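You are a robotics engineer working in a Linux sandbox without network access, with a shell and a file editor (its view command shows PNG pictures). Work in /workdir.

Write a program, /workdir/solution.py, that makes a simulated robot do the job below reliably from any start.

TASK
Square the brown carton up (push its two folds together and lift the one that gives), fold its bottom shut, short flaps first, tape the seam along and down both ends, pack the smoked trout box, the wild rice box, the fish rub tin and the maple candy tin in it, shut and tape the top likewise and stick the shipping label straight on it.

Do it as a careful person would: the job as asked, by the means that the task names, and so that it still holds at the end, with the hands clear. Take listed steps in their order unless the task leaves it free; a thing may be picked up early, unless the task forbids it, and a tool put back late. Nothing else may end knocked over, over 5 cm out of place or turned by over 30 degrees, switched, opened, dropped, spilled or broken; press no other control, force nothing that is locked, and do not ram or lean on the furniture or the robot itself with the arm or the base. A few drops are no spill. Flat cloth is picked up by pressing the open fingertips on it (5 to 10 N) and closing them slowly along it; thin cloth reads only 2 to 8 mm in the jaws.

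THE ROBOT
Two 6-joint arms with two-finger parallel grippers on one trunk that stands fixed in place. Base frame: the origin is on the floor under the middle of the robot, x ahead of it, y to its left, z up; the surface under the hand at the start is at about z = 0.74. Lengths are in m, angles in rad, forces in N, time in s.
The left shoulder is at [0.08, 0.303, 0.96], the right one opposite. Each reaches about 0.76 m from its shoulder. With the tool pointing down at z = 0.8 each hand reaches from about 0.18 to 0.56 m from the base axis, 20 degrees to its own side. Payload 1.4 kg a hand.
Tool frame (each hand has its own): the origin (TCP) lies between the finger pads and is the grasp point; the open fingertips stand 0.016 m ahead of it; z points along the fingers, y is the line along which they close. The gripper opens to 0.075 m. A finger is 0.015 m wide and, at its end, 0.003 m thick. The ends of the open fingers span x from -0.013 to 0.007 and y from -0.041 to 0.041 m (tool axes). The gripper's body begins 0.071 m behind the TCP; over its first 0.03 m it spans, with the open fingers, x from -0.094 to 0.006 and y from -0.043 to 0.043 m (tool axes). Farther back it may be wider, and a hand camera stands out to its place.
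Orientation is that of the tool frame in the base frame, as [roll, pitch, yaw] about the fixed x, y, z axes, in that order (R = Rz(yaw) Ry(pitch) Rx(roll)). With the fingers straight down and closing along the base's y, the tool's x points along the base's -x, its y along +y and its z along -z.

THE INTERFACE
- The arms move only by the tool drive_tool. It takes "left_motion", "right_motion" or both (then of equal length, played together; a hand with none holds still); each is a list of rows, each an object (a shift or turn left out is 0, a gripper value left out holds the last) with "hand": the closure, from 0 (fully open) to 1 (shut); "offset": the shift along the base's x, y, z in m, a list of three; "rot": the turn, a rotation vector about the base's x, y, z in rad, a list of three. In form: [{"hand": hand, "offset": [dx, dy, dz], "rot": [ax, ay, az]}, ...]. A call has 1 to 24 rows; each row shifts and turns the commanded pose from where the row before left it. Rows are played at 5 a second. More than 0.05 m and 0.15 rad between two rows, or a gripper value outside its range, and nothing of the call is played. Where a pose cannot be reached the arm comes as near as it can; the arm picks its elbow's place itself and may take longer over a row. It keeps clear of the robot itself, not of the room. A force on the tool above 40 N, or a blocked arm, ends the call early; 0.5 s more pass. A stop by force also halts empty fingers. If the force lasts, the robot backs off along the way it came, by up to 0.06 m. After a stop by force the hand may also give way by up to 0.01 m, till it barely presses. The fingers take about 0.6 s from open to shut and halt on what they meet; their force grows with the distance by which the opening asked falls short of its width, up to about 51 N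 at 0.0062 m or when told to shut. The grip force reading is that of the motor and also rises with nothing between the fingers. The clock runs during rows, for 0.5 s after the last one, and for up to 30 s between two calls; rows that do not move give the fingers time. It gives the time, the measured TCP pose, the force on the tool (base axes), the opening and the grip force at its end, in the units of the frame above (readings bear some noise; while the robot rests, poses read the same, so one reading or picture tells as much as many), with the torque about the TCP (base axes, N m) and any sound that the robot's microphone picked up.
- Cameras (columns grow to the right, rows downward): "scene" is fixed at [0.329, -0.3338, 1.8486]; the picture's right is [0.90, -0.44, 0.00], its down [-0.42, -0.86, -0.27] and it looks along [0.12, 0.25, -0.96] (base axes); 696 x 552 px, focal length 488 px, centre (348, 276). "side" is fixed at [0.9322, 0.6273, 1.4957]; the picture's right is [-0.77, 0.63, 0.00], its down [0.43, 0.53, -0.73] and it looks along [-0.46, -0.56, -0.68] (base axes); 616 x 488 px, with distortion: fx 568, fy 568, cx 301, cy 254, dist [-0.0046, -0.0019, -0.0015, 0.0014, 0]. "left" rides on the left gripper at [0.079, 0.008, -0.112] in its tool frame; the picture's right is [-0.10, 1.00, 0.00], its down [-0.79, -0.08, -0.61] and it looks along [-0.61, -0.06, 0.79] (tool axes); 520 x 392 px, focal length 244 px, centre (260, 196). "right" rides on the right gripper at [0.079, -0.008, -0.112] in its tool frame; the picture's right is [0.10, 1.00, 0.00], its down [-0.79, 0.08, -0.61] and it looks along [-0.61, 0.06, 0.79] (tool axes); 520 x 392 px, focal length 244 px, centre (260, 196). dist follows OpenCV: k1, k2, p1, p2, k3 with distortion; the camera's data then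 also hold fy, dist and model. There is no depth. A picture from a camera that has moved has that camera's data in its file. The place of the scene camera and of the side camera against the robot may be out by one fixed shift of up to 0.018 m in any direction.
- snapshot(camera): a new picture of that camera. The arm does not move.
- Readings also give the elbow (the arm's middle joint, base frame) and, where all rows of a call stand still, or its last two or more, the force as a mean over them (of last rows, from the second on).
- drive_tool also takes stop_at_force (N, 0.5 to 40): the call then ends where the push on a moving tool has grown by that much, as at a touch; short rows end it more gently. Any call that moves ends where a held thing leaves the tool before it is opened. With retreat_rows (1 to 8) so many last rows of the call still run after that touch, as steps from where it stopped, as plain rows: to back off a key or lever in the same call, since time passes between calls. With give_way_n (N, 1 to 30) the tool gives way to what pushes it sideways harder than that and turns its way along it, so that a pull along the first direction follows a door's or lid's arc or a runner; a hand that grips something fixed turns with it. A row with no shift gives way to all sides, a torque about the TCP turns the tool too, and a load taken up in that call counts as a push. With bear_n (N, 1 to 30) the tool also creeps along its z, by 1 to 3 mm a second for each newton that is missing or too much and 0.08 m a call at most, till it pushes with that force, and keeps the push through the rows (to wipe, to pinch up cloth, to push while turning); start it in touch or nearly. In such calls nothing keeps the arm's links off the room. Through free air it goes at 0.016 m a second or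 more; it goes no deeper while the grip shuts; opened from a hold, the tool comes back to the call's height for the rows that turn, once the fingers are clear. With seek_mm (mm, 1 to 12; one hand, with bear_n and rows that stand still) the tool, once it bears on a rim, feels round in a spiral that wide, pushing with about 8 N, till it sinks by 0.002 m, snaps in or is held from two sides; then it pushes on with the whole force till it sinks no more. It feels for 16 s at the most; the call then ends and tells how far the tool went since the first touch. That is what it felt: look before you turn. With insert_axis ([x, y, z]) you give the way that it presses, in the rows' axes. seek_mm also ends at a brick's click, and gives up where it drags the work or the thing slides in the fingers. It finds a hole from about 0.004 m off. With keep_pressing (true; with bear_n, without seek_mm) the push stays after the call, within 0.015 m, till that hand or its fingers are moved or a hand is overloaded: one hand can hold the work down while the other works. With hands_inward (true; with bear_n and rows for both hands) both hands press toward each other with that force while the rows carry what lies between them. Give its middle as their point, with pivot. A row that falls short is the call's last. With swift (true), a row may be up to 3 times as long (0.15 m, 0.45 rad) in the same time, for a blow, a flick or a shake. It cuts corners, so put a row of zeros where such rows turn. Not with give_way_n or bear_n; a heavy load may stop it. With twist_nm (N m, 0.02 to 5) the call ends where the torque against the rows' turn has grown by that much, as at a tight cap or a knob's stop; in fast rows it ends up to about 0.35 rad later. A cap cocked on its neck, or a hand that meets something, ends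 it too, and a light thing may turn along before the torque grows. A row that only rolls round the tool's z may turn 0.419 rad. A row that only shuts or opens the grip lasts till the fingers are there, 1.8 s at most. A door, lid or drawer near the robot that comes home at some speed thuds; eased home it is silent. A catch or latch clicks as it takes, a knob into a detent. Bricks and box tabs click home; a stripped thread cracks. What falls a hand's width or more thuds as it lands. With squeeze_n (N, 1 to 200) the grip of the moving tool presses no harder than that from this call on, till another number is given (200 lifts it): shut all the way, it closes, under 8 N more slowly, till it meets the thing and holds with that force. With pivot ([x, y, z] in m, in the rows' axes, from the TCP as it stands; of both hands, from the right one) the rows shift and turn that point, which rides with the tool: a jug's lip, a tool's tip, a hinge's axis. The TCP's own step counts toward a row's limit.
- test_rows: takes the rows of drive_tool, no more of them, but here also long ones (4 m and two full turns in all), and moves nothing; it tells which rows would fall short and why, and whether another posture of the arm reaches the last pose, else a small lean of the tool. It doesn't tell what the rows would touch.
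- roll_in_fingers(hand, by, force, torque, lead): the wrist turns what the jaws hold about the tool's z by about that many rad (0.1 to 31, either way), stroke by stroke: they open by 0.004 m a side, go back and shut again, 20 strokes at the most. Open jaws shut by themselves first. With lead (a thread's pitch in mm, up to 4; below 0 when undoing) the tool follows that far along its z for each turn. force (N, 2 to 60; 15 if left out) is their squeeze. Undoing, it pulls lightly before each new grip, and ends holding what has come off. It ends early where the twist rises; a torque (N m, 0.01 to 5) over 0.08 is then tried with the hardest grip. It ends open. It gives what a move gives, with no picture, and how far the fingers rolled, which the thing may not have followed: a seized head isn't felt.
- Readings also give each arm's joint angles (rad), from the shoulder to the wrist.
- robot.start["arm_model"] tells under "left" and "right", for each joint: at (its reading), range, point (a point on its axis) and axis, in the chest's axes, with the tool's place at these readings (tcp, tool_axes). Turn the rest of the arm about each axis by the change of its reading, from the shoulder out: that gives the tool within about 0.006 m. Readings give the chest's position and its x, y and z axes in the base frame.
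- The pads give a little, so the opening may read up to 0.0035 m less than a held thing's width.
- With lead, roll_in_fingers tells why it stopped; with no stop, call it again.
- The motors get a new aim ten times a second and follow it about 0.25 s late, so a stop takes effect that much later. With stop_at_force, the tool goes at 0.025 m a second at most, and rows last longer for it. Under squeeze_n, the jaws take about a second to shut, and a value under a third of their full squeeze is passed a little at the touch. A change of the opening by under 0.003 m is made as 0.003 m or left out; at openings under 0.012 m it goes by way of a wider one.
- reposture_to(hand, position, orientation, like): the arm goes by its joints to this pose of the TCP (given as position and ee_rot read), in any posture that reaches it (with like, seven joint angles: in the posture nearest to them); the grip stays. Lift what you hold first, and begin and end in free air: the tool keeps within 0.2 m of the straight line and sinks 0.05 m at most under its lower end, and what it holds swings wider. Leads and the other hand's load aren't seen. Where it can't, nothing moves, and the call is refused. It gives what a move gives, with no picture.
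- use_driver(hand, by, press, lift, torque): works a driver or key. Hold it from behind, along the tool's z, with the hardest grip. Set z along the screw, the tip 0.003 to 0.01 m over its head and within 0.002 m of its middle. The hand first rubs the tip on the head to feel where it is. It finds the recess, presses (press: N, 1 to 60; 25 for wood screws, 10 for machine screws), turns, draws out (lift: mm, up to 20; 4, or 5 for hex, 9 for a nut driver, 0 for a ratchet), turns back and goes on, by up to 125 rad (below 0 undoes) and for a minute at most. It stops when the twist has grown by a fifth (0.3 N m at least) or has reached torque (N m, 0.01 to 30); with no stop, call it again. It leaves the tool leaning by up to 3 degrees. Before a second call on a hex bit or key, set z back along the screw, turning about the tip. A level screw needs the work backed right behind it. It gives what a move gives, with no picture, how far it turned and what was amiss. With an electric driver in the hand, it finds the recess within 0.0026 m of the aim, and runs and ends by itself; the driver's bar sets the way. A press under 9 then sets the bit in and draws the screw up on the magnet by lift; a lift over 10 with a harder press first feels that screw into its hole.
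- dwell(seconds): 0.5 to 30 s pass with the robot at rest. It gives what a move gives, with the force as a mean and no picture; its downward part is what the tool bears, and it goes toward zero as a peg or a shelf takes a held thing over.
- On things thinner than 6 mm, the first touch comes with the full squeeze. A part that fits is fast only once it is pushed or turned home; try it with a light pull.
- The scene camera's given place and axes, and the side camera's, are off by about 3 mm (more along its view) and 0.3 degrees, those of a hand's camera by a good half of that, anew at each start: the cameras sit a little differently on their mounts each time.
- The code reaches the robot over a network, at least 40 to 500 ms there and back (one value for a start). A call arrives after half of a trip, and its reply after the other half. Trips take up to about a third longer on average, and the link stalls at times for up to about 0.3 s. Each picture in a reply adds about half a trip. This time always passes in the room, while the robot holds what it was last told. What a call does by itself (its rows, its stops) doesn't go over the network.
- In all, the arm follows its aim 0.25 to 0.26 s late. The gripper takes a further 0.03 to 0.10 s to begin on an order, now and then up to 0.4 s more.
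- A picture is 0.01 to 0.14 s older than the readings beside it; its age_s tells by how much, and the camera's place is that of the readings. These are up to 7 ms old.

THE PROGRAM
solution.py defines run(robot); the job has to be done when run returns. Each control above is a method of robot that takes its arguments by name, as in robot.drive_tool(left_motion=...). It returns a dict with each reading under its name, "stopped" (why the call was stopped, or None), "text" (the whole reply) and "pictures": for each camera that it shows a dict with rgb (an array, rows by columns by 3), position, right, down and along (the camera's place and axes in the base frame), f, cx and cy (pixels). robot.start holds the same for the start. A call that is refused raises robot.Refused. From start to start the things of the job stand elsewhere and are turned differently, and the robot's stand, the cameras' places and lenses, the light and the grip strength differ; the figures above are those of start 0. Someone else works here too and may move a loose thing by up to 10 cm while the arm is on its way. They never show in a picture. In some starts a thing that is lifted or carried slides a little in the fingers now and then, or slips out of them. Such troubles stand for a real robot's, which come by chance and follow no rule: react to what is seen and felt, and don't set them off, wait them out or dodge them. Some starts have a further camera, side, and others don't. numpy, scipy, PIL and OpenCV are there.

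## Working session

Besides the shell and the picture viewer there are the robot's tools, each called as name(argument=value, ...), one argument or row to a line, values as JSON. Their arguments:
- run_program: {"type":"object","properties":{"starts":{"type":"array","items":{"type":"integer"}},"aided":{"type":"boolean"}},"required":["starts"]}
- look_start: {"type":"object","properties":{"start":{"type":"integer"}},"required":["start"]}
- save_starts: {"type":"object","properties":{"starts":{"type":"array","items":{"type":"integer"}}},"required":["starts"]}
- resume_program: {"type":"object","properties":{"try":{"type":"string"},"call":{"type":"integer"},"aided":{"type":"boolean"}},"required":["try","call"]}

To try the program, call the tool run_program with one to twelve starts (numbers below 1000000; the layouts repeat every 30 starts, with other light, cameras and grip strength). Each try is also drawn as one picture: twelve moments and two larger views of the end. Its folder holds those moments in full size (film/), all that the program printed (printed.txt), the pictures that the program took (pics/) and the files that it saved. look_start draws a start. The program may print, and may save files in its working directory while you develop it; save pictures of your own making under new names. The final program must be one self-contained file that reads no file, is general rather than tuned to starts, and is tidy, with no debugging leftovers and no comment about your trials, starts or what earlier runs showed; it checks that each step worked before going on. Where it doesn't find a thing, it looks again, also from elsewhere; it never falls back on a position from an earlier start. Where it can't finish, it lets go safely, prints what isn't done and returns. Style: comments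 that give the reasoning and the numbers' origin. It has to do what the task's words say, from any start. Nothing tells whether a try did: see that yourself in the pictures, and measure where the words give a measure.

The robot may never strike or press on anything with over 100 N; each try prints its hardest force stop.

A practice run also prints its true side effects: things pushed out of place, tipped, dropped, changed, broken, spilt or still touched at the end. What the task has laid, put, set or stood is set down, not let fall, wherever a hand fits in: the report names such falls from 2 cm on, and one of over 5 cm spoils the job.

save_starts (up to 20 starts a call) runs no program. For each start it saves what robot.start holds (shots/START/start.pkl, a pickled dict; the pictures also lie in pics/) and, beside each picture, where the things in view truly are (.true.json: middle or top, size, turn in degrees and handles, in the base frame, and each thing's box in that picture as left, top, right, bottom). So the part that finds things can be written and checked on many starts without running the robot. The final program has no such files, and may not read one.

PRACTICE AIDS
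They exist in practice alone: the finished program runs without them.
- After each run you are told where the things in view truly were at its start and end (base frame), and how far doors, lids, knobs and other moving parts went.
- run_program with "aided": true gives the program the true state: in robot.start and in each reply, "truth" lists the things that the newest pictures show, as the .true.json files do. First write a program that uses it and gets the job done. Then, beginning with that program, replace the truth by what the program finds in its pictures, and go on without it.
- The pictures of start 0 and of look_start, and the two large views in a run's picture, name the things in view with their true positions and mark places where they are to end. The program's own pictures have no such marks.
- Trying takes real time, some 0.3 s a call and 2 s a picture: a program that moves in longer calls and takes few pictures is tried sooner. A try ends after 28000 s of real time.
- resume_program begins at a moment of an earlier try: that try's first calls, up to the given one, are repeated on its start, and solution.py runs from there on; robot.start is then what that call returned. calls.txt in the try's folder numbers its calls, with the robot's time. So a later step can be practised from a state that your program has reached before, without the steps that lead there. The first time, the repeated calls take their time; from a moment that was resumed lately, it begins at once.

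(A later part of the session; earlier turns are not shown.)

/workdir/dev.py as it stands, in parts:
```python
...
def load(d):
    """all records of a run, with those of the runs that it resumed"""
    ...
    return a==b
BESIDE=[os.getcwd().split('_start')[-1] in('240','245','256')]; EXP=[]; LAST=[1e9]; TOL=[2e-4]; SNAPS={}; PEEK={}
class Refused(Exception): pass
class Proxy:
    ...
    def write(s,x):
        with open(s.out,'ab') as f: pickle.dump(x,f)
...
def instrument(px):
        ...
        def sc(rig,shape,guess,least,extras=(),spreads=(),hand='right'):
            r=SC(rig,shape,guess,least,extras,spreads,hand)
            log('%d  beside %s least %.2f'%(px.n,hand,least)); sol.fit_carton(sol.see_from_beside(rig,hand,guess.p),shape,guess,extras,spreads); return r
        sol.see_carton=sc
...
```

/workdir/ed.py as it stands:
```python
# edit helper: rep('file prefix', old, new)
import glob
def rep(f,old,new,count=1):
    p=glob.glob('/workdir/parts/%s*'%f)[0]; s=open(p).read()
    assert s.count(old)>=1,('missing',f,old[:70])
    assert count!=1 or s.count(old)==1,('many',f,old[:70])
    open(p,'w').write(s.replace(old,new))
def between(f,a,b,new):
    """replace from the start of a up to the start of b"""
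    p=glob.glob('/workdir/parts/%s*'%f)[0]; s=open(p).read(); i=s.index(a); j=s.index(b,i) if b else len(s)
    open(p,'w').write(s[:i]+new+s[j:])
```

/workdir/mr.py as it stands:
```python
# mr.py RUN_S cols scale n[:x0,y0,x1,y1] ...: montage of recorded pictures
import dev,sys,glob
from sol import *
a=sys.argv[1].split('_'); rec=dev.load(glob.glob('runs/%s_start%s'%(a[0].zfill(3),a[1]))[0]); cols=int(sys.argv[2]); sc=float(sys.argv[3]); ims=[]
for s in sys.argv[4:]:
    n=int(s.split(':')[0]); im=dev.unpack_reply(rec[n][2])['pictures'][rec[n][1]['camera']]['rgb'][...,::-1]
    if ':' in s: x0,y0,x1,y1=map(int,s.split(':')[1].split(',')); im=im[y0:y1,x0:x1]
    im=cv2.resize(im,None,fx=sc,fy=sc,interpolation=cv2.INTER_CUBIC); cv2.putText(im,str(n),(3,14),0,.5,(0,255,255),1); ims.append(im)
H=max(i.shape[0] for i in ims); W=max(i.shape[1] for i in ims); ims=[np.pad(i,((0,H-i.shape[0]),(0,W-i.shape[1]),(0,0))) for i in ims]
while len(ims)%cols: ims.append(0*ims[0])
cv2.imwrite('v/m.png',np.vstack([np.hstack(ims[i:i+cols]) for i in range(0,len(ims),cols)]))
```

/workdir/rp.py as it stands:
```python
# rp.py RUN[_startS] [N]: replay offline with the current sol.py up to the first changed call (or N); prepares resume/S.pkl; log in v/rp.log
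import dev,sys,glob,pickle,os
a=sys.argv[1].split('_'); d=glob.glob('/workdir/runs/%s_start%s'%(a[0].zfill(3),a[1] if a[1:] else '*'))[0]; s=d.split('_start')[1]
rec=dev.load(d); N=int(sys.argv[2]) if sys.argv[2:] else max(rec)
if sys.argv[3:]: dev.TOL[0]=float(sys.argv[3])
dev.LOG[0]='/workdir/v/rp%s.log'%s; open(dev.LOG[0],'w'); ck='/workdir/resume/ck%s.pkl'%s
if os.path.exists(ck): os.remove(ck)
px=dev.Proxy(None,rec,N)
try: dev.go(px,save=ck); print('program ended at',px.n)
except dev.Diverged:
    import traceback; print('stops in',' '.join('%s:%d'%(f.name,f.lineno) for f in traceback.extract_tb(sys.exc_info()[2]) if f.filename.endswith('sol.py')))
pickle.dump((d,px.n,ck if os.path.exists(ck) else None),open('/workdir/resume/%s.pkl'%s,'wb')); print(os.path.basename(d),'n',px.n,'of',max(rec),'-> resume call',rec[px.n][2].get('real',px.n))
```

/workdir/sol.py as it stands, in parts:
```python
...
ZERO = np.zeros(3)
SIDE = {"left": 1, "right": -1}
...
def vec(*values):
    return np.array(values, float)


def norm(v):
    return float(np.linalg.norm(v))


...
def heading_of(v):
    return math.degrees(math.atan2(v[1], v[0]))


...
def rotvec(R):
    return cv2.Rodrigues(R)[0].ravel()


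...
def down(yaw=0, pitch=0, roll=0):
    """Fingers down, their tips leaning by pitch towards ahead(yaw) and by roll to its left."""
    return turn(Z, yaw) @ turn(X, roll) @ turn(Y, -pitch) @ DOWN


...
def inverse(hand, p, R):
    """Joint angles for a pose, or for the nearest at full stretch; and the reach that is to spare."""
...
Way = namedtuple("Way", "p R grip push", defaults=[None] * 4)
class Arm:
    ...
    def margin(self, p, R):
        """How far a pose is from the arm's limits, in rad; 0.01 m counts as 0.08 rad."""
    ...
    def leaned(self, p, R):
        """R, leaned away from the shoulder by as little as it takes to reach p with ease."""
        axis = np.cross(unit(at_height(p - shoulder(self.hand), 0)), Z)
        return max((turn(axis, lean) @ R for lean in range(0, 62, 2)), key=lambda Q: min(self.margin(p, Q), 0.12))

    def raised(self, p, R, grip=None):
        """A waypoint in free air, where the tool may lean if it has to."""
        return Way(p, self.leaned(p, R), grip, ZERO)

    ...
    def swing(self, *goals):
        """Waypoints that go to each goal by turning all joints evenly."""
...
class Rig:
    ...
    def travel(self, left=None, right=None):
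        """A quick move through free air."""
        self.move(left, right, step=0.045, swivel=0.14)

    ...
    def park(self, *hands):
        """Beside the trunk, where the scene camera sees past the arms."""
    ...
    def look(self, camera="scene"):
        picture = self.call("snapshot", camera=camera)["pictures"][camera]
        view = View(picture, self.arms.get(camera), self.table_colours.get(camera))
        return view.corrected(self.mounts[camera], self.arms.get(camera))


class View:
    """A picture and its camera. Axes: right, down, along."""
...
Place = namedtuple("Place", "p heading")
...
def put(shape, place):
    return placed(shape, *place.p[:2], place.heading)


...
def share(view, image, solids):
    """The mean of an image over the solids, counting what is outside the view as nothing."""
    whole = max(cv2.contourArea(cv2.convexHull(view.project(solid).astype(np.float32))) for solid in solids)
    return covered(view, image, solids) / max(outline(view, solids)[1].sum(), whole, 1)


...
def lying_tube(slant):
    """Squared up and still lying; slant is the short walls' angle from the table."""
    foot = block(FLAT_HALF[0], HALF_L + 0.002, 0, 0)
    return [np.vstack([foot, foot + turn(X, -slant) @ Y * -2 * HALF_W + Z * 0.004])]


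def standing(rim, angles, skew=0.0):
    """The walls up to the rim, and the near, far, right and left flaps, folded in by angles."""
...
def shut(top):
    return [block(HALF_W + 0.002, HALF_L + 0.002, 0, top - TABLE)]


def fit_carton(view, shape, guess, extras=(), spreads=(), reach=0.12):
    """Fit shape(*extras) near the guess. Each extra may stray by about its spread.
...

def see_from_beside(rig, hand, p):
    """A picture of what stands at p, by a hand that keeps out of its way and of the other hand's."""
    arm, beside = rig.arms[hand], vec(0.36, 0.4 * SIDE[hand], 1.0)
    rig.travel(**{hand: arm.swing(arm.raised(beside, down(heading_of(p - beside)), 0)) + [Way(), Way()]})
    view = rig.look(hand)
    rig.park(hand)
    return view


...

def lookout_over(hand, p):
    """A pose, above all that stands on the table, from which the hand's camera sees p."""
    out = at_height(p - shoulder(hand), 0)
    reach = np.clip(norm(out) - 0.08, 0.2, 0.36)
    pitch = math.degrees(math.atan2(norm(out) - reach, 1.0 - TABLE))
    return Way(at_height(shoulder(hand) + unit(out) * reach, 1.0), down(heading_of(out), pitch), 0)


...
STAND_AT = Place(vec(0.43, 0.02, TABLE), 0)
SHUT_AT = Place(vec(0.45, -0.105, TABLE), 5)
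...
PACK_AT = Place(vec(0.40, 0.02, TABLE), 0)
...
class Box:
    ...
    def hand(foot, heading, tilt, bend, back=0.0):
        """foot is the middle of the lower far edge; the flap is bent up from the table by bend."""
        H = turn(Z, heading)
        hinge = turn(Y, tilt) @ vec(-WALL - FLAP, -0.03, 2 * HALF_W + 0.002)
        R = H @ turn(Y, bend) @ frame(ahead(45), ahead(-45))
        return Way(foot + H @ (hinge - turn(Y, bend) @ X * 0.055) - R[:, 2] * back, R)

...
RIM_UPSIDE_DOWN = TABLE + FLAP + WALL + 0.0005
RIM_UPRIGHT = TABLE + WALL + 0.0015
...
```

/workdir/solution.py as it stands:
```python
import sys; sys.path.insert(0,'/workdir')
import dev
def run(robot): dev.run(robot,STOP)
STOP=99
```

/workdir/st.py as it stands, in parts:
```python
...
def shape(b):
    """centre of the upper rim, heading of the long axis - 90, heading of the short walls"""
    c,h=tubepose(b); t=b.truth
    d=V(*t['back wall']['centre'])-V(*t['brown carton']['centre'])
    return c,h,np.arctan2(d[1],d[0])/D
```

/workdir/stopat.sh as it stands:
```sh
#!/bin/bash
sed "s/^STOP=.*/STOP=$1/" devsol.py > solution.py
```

```bash
cd /workdir; ./py - <<'E'
import dev
rec=dev.load('runs/122_start240')
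print([(n,rec[n][1]['camera']) for n in sorted(rec) if rec[n][0]=='snapshot' and n in list(range(139,146))+list(range(171,178))+list(range(393,400))+list(range(334,341))])
E
./py mr.py 122_240 2 1 142 174 396 337 && echo ok
```

```text
[(139, 'scene'), (142, 'right'), (145, 'scene'), (171, 'scene'), (174, 'right'), (334, 'scene'), (337, 'right'), (340, 'scene'), (393, 'scene'), (396, 'right')]
ok
```

View /workdir/v/m.png

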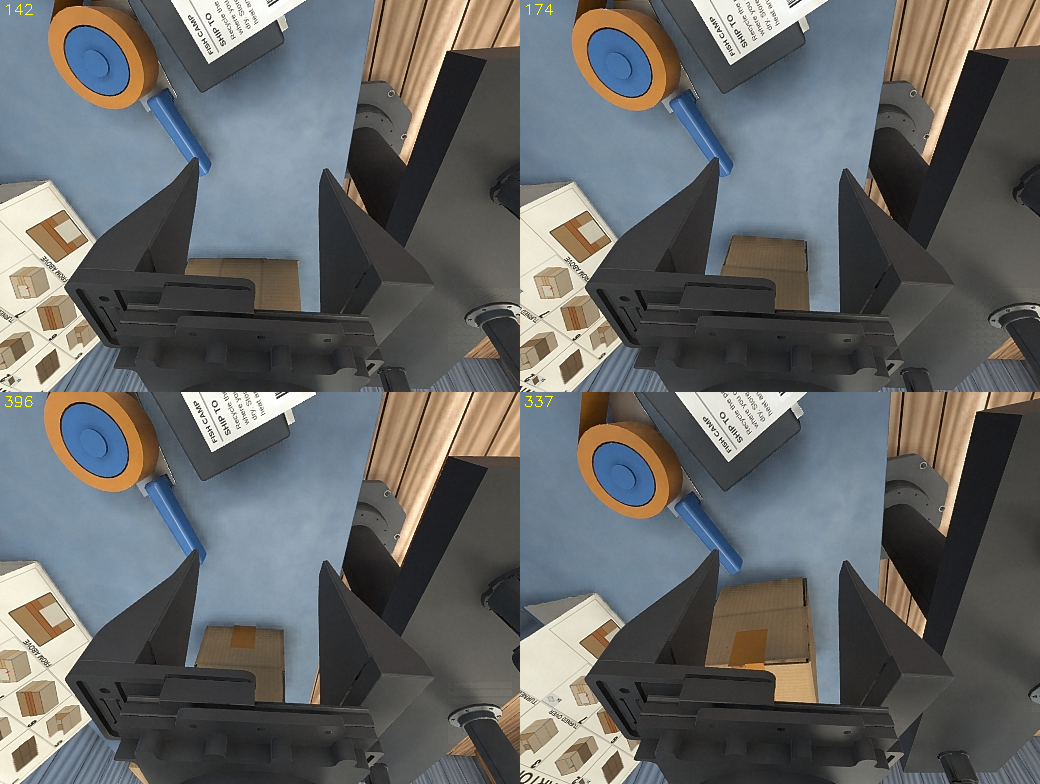

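```bash
cd /workdir; ./py - <<'E'
from ed import *
rep('45','''    arm, beside = rig.arms[hand], vec(0.36, 0.4 * SIDE[hand], 1.0)
    rig.travel(**{hand: arm.swing(arm.raised(beside, down(heading_of(p - beside)), 0)) + [Way(), Way()]})
''','''    arm, beside = rig.arms[hand], vec(0.4, 0.35 * SIDE[hand], 1.08)
    R = down(heading_of(p - beside), 40)  # any steeper, and the gripper's body would hide it
    rig.travel(**{hand: arm.swing(arm.raised(beside, R, 0)) + [Way(), Way()]})
''')
s=open('dev.py').read()
s=s.replace("in('240','245','256')]","in('240','245','256') or 'BESIDE' in os.environ]")
open('dev.py','w').write(s)
E
./mk all
./py - <<'E'
from sol import *
class A(Arm):
    def __init__(s,h): s.hand=h; s.offsets=np.zeros(6); s.shift=ZERO
for h in SIDE:
    a=A(h); b=vec(0.4,0.35*SIDE[h],1.08)
    for p in [(0.43,0.02),(0.45,-0.105),(0.35,-0.2),(0.55,0.12),(0.3,0.1),(0.55,-0.2)]:
        R=down(heading_of(vec(*p,0)-b),40); print(h,p,round(a.margin(b,R),2),round(a.margin(b,a.leaned(b,R)),2),inverse(h,b,R)[0].round(2))
E
cat rpo.sh; grep "^==" runs/122_start256/log.txt; BESIDE=1 ./py rp.py 122_240; BESIDE=1 ./py rp.py 122_256 386 9
```

```text
long lines 0 max 120
left (0.43, 0.02) -0.49 0.1 [ 0.35  0.5  -0.75  2.03 -0.67  1.91]
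left (0.45, -0.105) -0.47 0.12 [ 0.35  0.49 -0.73  2.01 -0.67  1.89]
left (0.35, -0.2) -0.7 -0.12 [ 0.34  0.65 -0.97  2.23 -0.62  2.11]
left (0.55, 0.12) 0.03 0.16 [ 0.36  0.19 -0.31  1.51 -0.68  1.28]
left (0.3, 0.1) -0.9 -0.39 [ 0.31  0.77 -1.14  2.43 -0.52  2.39]
left (0.55, -0.2) -0.3 0.15 [ 0.36  0.38 -0.57  1.84 -0.69  1.69]
right (0.43, 0.02) -0.5 0.09 [-0.35  0.51 -0.76  2.04  0.67 -1.92]
right (0.45, -0.105) -0.37 0.13 [-0.36  0.43 -0.63  1.91  0.69 -1.77]
right (0.35, -0.2) -0.88 -0.34 [-0.32  0.77 -1.14  2.41  0.54 -2.34]
right (0.55, 0.12) -0.25 0.15 [-0.36  0.36 -0.53  1.79  0.7  -1.64]
right (0.3, 0.1) -0.84 -0.25 [-0.33  0.75 -1.14  2.37  0.58 -2.24]
right (0.55, -0.2) 0.22 0.22 [-0.34  0.08 -0.18  1.32  0.62 -1.01]
#!/bin/bash
# rpo.sh OLD_SOL RUN_S N : checkpoint made with the old code, then checked with the present one from there
cp $1 sol.py; ./py rp.py $2 $3 9; ./mk
./py - <<P
import dev,pickle,sys,traceback
s='$2'.split('_')[1]; d,n,ck=pickle.load(open('/workdir/resume/%s.pkl'%s,'rb')); dev.TOL[0]=9; dev.LOG[0]='/workdir/v/rp%s.log'%s
px=dev.Proxy(None,dev.load(d),n)
try: dev.go(px,ck); print('program ended at',px.n)
except dev.Diverged: print('new code stops at',px.n,'in',' '.join('%s:%d'%(f.name,f.lineno) for f in traceback.extract_tb(sys.exc_info()[2]) if f.filename.endswith('sol.py')))
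P
== 0 lay the tape gun ready (call 44, 107 s)
== 1 make room (call 61, 142 s)
== 2 square the carton up (call 90, 197 s)
== 3 stand it bottom up (call 130, 286 s)
== 4 fold its bottom shut (call 155, 334 s)
== 5 tape its bottom (call 237, 509 s)
== 6 turn it upright (call 340, 730 s)
== 7 pack the goods (call 364, 789 s)
== 8 fold its top shut (call 508, 1085 s)
== 9 tape its top (call 587, 1255 s)
== 10 stick the label on (call 685, 1472 s)
== 11 put the tape gun back (call 724, 1568 s)
== END 752 1631.0
stops in perform:2460 square_up:1642 see_lying:1633 see_from_beside:1004 travel:415 move:349 play:397 call:321
122_start240 n 139 of 769 -> resume call 139
stops in perform:2456 pack:2295 set_goods_aside:1481 look_at_goods:1415 look:455 call:321
122_start256 n 386 of 752 -> resume call 386
```

```bash
cd /workdir; cat > t41.py <<'E'
import dev,cv2
from sol import *
class A(Arm):
    def __init__(s,h): s.hand=h; s.offsets=np.zeros(6); s.shift=ZERO
free=np.ones((392,520),np.float32)
cv2.fillPoly(free,[np.array([(195,155),(185,275),(310,280),(325,168),(430,285),(380,392),(100,392),(70,270)])],0)
a=A('right')
def cov(b,R,solids):
    v=View(dict(rgb=np.zeros((392,520,3)),f=244,cx=260,cy=196,position=b+R@vec(.079,-.008,-.112),along=R@vec(-.61,.06,.79),right=R@vec(.1,1,0)),None,None)
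    P=np.vstack(solids); hull=[P]
    return share(v,free,hull)
things=[put(lying_tube(82),Place(vec(.43,.12,0),0)),put(standing(RIM_UPSIDE_DOWN,(0,)*4),STAND_AT),put(standing(RIM_UPSIDE_DOWN,(0,)*4),SHUT_AT),put(standing(RIM_UPRIGHT,(0,)*4),PACK_AT),put(shut(RIM_UPRIGHT),SHUT_AT)]
o=[]
for x in (.35,.4,.45,.5):
 for y in (-.35,-.42):
  for z in (1.02,1.08,1.14):
   for yaw in (50,60,70,80,90):
    for pitch in (35,45,55):
        b=vec(x,y,z); R=a.leaned(b,down(yaw,pitch)); m=a.margin(b,R)
        if m>.11: c=[cov(b,R,t) for t in things]; o.append((round(min(c),2),x,y,z,yaw,pitch,round(m,2),np.round(c,2),round(math.degrees(norm(rotvec(R@down(yaw,pitch).T))))))
for r in sorted(o,key=lambda r:-r[0])[:14]: print(r)
print([r for r in sorted(o,key=lambda r:-r[0]) if r[-1]==0][:3])
E
./py t41.py
```

```text
(np.float32(0.99), 0.4, -0.42, 1.14, 50, 35, np.float64(0.15), array([1.  , 0.99, 0.99, 1.  , 1.  ], dtype=float32), 20)
(np.float32(0.96), 0.35, -0.42, 1.08, 50, 45, np.float64(0.13), array([1.  , 0.96, 0.98, 1.  , 0.99]), 12)
(0.96, 0.45, -0.42, 1.02, 50, 45, np.float64(0.25), array([1.  , 0.98, 0.96, 1.  , 0.99]), 0)
(np.float32(0.96), 0.45, -0.42, 1.08, 50, 35, np.float64(0.17), array([1.  , 0.97, 0.96, 1.  , 1.  ], dtype=float32), 10)
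(0.95, 0.35, -0.35, 1.02, 70, 45, np.float64(0.14), array([0.98, 1.  , 0.97, 0.98, 0.95]), 8)
(np.float32(0.95), 0.35, -0.35, 1.02, 80, 35, np.float64(0.15), array([1.  , 0.99, 0.95, 1.  , 1.  ], dtype=float32), 12)
(np.float32(0.95), 0.35, -0.35, 1.08, 80, 35, np.float64(0.13), array([0.95, 1.  , 1.  , 0.99, 1.  ], dtype=float32), 24)
(np.float32(0.95), 0.45, -0.42, 1.08, 60, 45, np.float64(0.16), array([1.  , 0.95, 0.97, 1.  , 0.98]), 16)
(np.float32(0.95), 0.5, -0.42, 1.02, 60, 45, np.float64(0.12), array([0.99, 0.96, 0.95, 1.  , 1.  ], dtype=float32), 6)
(0.94, 0.4, -0.35, 1.02, 80, 45, np.float64(0.12), array([0.97, 1.  , 0.97, 0.98, 0.94]), 14)
(0.94, 0.5, -0.42, 1.08, 70, 55, np.float64(0.14), array([1.  , 0.96, 0.96, 1.  , 0.94]), 30)
(np.float32(0.93), 0.35, -0.35, 1.02, 50, 45, np.float64(0.36), array([0.99, 0.93, 0.96, 0.99, 0.98]), 0)
(np.float32(0.93), 0.35, -0.35, 1.02, 60, 45, np.float64(0.19), array([0.99, 0.93, 0.97, 0.99, 0.98]), 0)
(np.float32(0.93), 0.35, -0.35, 1.02, 70, 35, np.float64(0.13), array([0.93, 1.  , 0.94, 0.96, 1.  ], dtype=float32), 4)
[(0.96, 0.45, -0.42, 1.02, 50, 45, np.float64(0.25), array([1.  , 0.98, 0.96, 1.  , 0.99]), 0), (np.float32(0.93), 0.35, -0.35, 1.02, 50, 45, np.float64(0.36), array([0.99, 0.93, 0.96, 0.99, 0.98]), 0), (np.float32(0.93), 0.35, -0.35, 1.02, 60, 45, np.float64(0.19), array([0.99, 0.93, 0.97, 0.99, 0.98]), 0)]
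```

```bash
cd /workdir; ./py - <<'E'
from ed import *
between('45','def see_from_beside','def lookout_over','''def see_from_beside(rig, hand):
    """A picture of the table's middle. The hand leans, or the gripper's body would hide what stands there."""
    beside = Way(vec(0.35, 0.35 * SIDE[hand], 1.02), down(-60 * SIDE[hand], 45), 0)
    rig.travel(**{hand: rig.arms[hand].swing(beside) + [Way(), Way()]})
    view = rig.look(hand)
    rig.park(hand)
    return view


def see_carton(rig, shape, guess, least, extras=(), spreads=(), hand="right"):
    """Its place and extras: from above, or else by a parked hand. No place if neither view shows that shape."""
    place, fitted, match = fit_carton(rig.look(), shape, guess, extras, spreads)
    if match < least:
        place, fitted, match = fit_carton(see_from_beside(rig, hand), shape, guess, extras, spreads)
    return place if match >= least else None, fitted


''')
s=open('dev.py').read()
s=s.replace("see_from_beside(rig,hand,guess.p)","see_from_beside(rig,hand)")
open('dev.py','w').write(s)
E
./mk all; sed -n '/^def see_from_beside/,/^def find/p' sol.py; BESIDE=1 ./py rp.py 122_240; BESIDE=1 ./py rp.py 122_256 367 9; ./stopat.sh 5
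```

```text
long lines 0 max 120
def see_from_beside(rig, hand):
    """A picture of the table's middle. The hand leans, or the gripper's body would hide what stands there."""
    beside = Way(vec(0.35, 0.35 * SIDE[hand], 1.02), down(-60 * SIDE[hand], 45), 0)
    rig.travel(**{hand: rig.arms[hand].swing(beside) + [Way(), Way()]})
    view = rig.look(hand)
    rig.park(hand)
    return view


def see_carton(rig, shape, guess, least, extras=(), spreads=(), hand="right"):
    """Its place and extras: from above, or else by a parked hand. No place if neither view shows that shape."""
    place, fitted, match = fit_carton(rig.look(), shape, guess, extras, spreads)
    if match < least:
        place, fitted, match = fit_carton(see_from_beside(rig, hand), shape, guess, extras, spreads)
    return place if match >= least else None, fitted


def lookout_over(hand, p):
    """A pose, above all that stands on the table, from which the hand's camera sees p."""
    out = at_height(p - shoulder(hand), 0)
    reach = np.clip(norm(out) - 0.08, 0.2, 0.36)
    pitch = math.degrees(math.atan2(norm(out) - reach, 1.0 - TABLE))
    return Way(at_height(shoulder(hand) + unit(out) * reach, 1.0), down(heading_of(out), pitch), 0)


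def find(rig, what, spot, hand, near=(), view=None):
stops in perform:2459 square_up:1641 see_lying:1632 see_from_beside:1003 travel:415 move:349 play:397 call:321
122_start240 n 139 of 769 -> resume call 139
stops in perform:2455 pack:2288 carry_by_flaps:1771 see_open:1745 see_from_beside:1003 travel:415 move:349 play:397 call:321
122_start256 n 367 of 752 -> resume call 367
```

resume_program(
  try="122_start240",
  call=139,
  aided=true,
)

```text
start 240: the program ran to its end; ended at 495 s after 111 calls; force stops 0; side effects: none; picture: runs/123_start240/film.png
truly, at the start (base frame, m): brown carton middle [0.484, 0.089, 0.742], turned -100.0 degrees; smoked trout box middle [0.32, 0.256, 0.754], turned 103.0 degrees; brown carton inside top [0.441, 0.097, 0.823], turned -100.0 degrees; wild rice box middle [0.38, 0.427, 0.758], turned 137.0 degrees; fish rub tin middle [0.491, 0.428, 0.759], turned 173.0 degrees; maple candy tin middle [0.535, 0.306, 0.759], turned -6.0 degrees; shipping label middle [0.385, -0.496, 0.815], turned -65.0 degrees; brown carton back bottom flap middle [0.366, -0.052, 0.751], turned to 0.0 degrees (shut 90.0, open 0.0); brown carton back wall middle [0.456, -0.068, 0.751], turned to 178.0 degrees (shut 90.0, open 0.0); brown carton right wall middle [0.451, -0.098, 0.745], turned to 2.0 degrees (shut 90.0, open 0.0); brown carton front bottom flap middle [0.395, 0.105, 0.742], turned to 0.0 degrees (shut 90.0, open 0.0); brown carton left bottom flap middle [0.404, 0.134, 0.748], turned to 0.0 degrees (shut 90.0, open 0.0); brown carton left wall middle [0.49, 0.119, 0.748], turned to 2.0 degrees (shut 90.0, open 0.0); brown carton back top flap middle [0.546, -0.084, 0.751], turned to 0.0 degrees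 (shut 90.0, open 0.0); brown carton front top flap middle [0.574, 0.073, 0.742], turned to 0.0 degrees (shut 90.0, open 0.0); brown carton left top flap middle [0.576, 0.104, 0.748], turned to 0.0 degrees (shut 90.0, open 0.0)
truly, at the end (base frame, m): brown carton middle [0.362, -0.109, 0.871], turned -91.0 degrees; smoked trout box middle [0.45, 0.528, 0.754], turned 0.0 degrees; brown carton inside top [0.444, -0.11, 0.916], turned -91.0 degrees; wild rice box middle [0.38, 0.427, 0.758], turned 137.0 degrees; fish rub tin middle [0.491, 0.428, 0.759], turned 173.0 degrees; maple candy tin middle [0.343, 0.338, 0.759], turned 14.0 degrees; shipping label middle [0.385, -0.496, 0.815], turned -65.0 degrees; brown carton back bottom flap middle [0.494, -0.105, 0.948], turned to 51.1 degrees (shut 90.0, open 0.0); brown carton front bottom flap middle [0.393, -0.11, 0.948], turned to 50.7 degrees (shut 90.0, open 0.0); brown carton left bottom flap middle [0.446, -0.036, 0.919], turned to 88.8 degrees (shut 90.0, open 0.0); brown carton right bottom flap middle [0.441, -0.179, 0.915], turned to 94.9 degrees (shut 90.0, open 0.0); brown carton back wall middle [0.526, -0.105, 0.871], turned to 87.8 degrees (shut 90.0, open 0.0); brown carton left wall middle [0.445, 0.005, 0.871], turned to 92.2 degrees (shut 90.0, open 0.0); brown carton right wall middle [0.443, -0.219, 0.871], turned to 92.2 degrees (shut 90.0, open 0.0); brown carton back top flap middle [0.525, -0.105, 0.78], turned to 0.4 degrees (shut 90.0, open 0.0); brown carton left top flap middle [0.445, 0.005, 0.784], turned to 0.0 degrees (shut 90.0, open 0.0)
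truly, parts that move: brown carton back bottom flap turns from 90 (shut) to 0 (open) degrees: 0 at the start, -18.8 to 90.6 on the way, 51.1 at the end; brown carton back wall turns from 90 (shut) to 0 (open) degrees: 178 at the start, 45 to 178 on the way, 87.8 at the end; brown carton right wall turns from 90 (shut) to 0 (open) degrees: 2 at the start, 2 to 135 on the way, 92.2 at the end; brown carton front bottom flap turns from 90 (shut) to 0 (open) degrees: 0 at the start, -1.5 to 90.3 on the way, 50.7 at the end; brown carton left bottom flap turns from 90 (shut) to 0 (open) degrees: 0 at the start, -5.4 to 128.9 on the way, 88.8 at the end; brown carton left wall turns from 90 (shut) to 0 (open) degrees: 2 at the start, 2 to 135 on the way, 92.2 at the end; brown carton back top flap turns from 90 (shut) to 0 (open) degrees: 0 at the start, -1.1 to 1.6 on the way, 0.4 at the end; brown carton front top flap turns from 90 (shut) to 0 (open) degrees: 0 at the start, 0 to 4 on the way, 2 at the end
250 ok
```

```bash
cd /workdir; grep -A4 -B1 "beside" runs/123_start240/log.txt | grep "fit_carton\|beside [lr]" | sed 's/= fit_carton//; s/ T c/ T/; s/ t[0-9-]* w.*//' | paste - - - | sed 's/  */ /g; s/beside//' | cut -c1-230; ./py mr.py 123_240 2 1 142 174 205 228 && echo ok
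```

```text
139 (439,120 h-1.0 (82.2) 0.965) T 	139  right least 0.50	144 (437,99 h-2.3 (96.5) 0.9) T 
145 (439,120 h-1.0 (82.2) 0.964) T 	145  right least 0.50	150 (437,100 h-2.5 (94.2) 0.895) T 
171 (415,25 h1.5 (2.5 -4.84 -0.156 -2.03 -8.5) 0.88) T 	171  right least 0.55	176 (411,24 h1.9 (-4.06 5.94 -7.5 7.19 -10) 0.833) T 
205 (451,-100 h5.8 (5.62 -7.12 99.2 95.5 0.25) 0.77) T 454,-104,871 h5.4	205  right least 0.25	210 (450,-110 h5.8 (5 -10.6 95 95 4) 0.908) T 454,-104,871 h5.1
230 (448,-104 h2.8 (2.66 54.8 98.6 97.7 2.5) 0.74) T 446,-108,871 h2.8	230  right least 0.25	235 (444,-118 h4.4 (10.5 52.8 95 95 8.75) 0.922) T 446,-108,871 h2.8Traceback (most recent call last):
  File "/workdir/mr.py", line 6, in <module>
    n=int(s.split(':')[0]); im=dev.unpack_reply(rec[n][2])['pictures'][rec[n][1]['camera']]['rgb'][...,::-1]
                                                                       ~~~~~~~~~^^^^^^^^^^
KeyError: 'camera'
```

View /workdir/v/m.png

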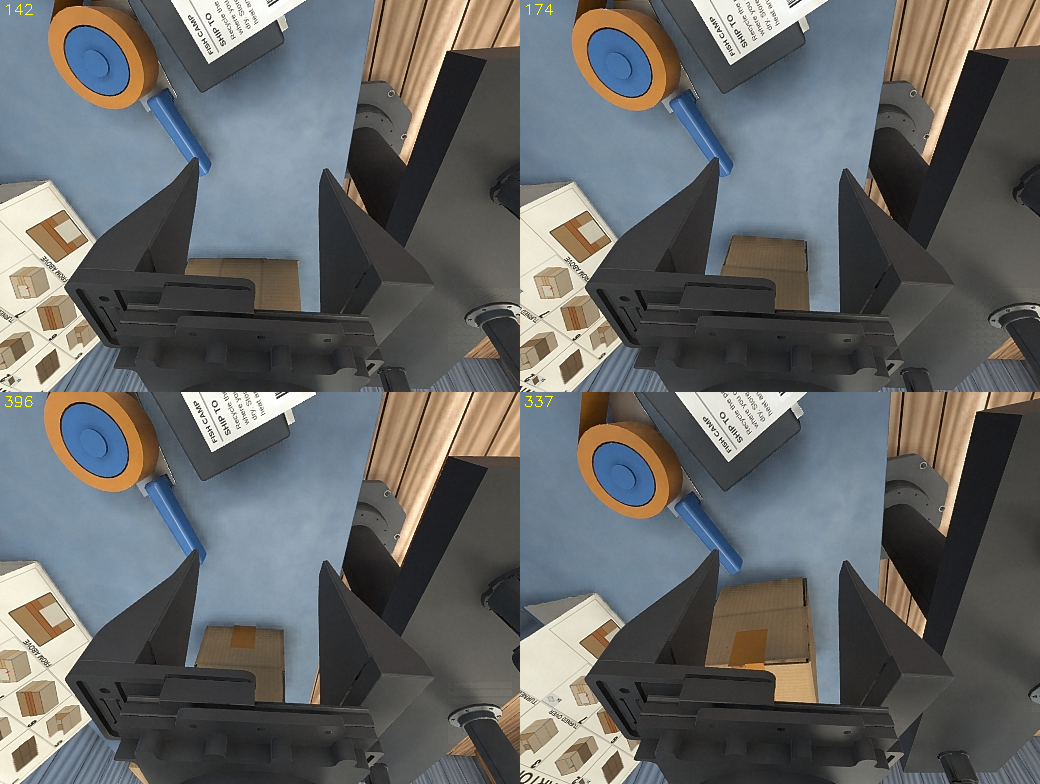

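```bash
cd /workdir; ./mk all; cp sol.py old/sol124.py; cp sol.py solution.py; rm -f resume/*.pkl
```

```text
long lines 0 max 120
```

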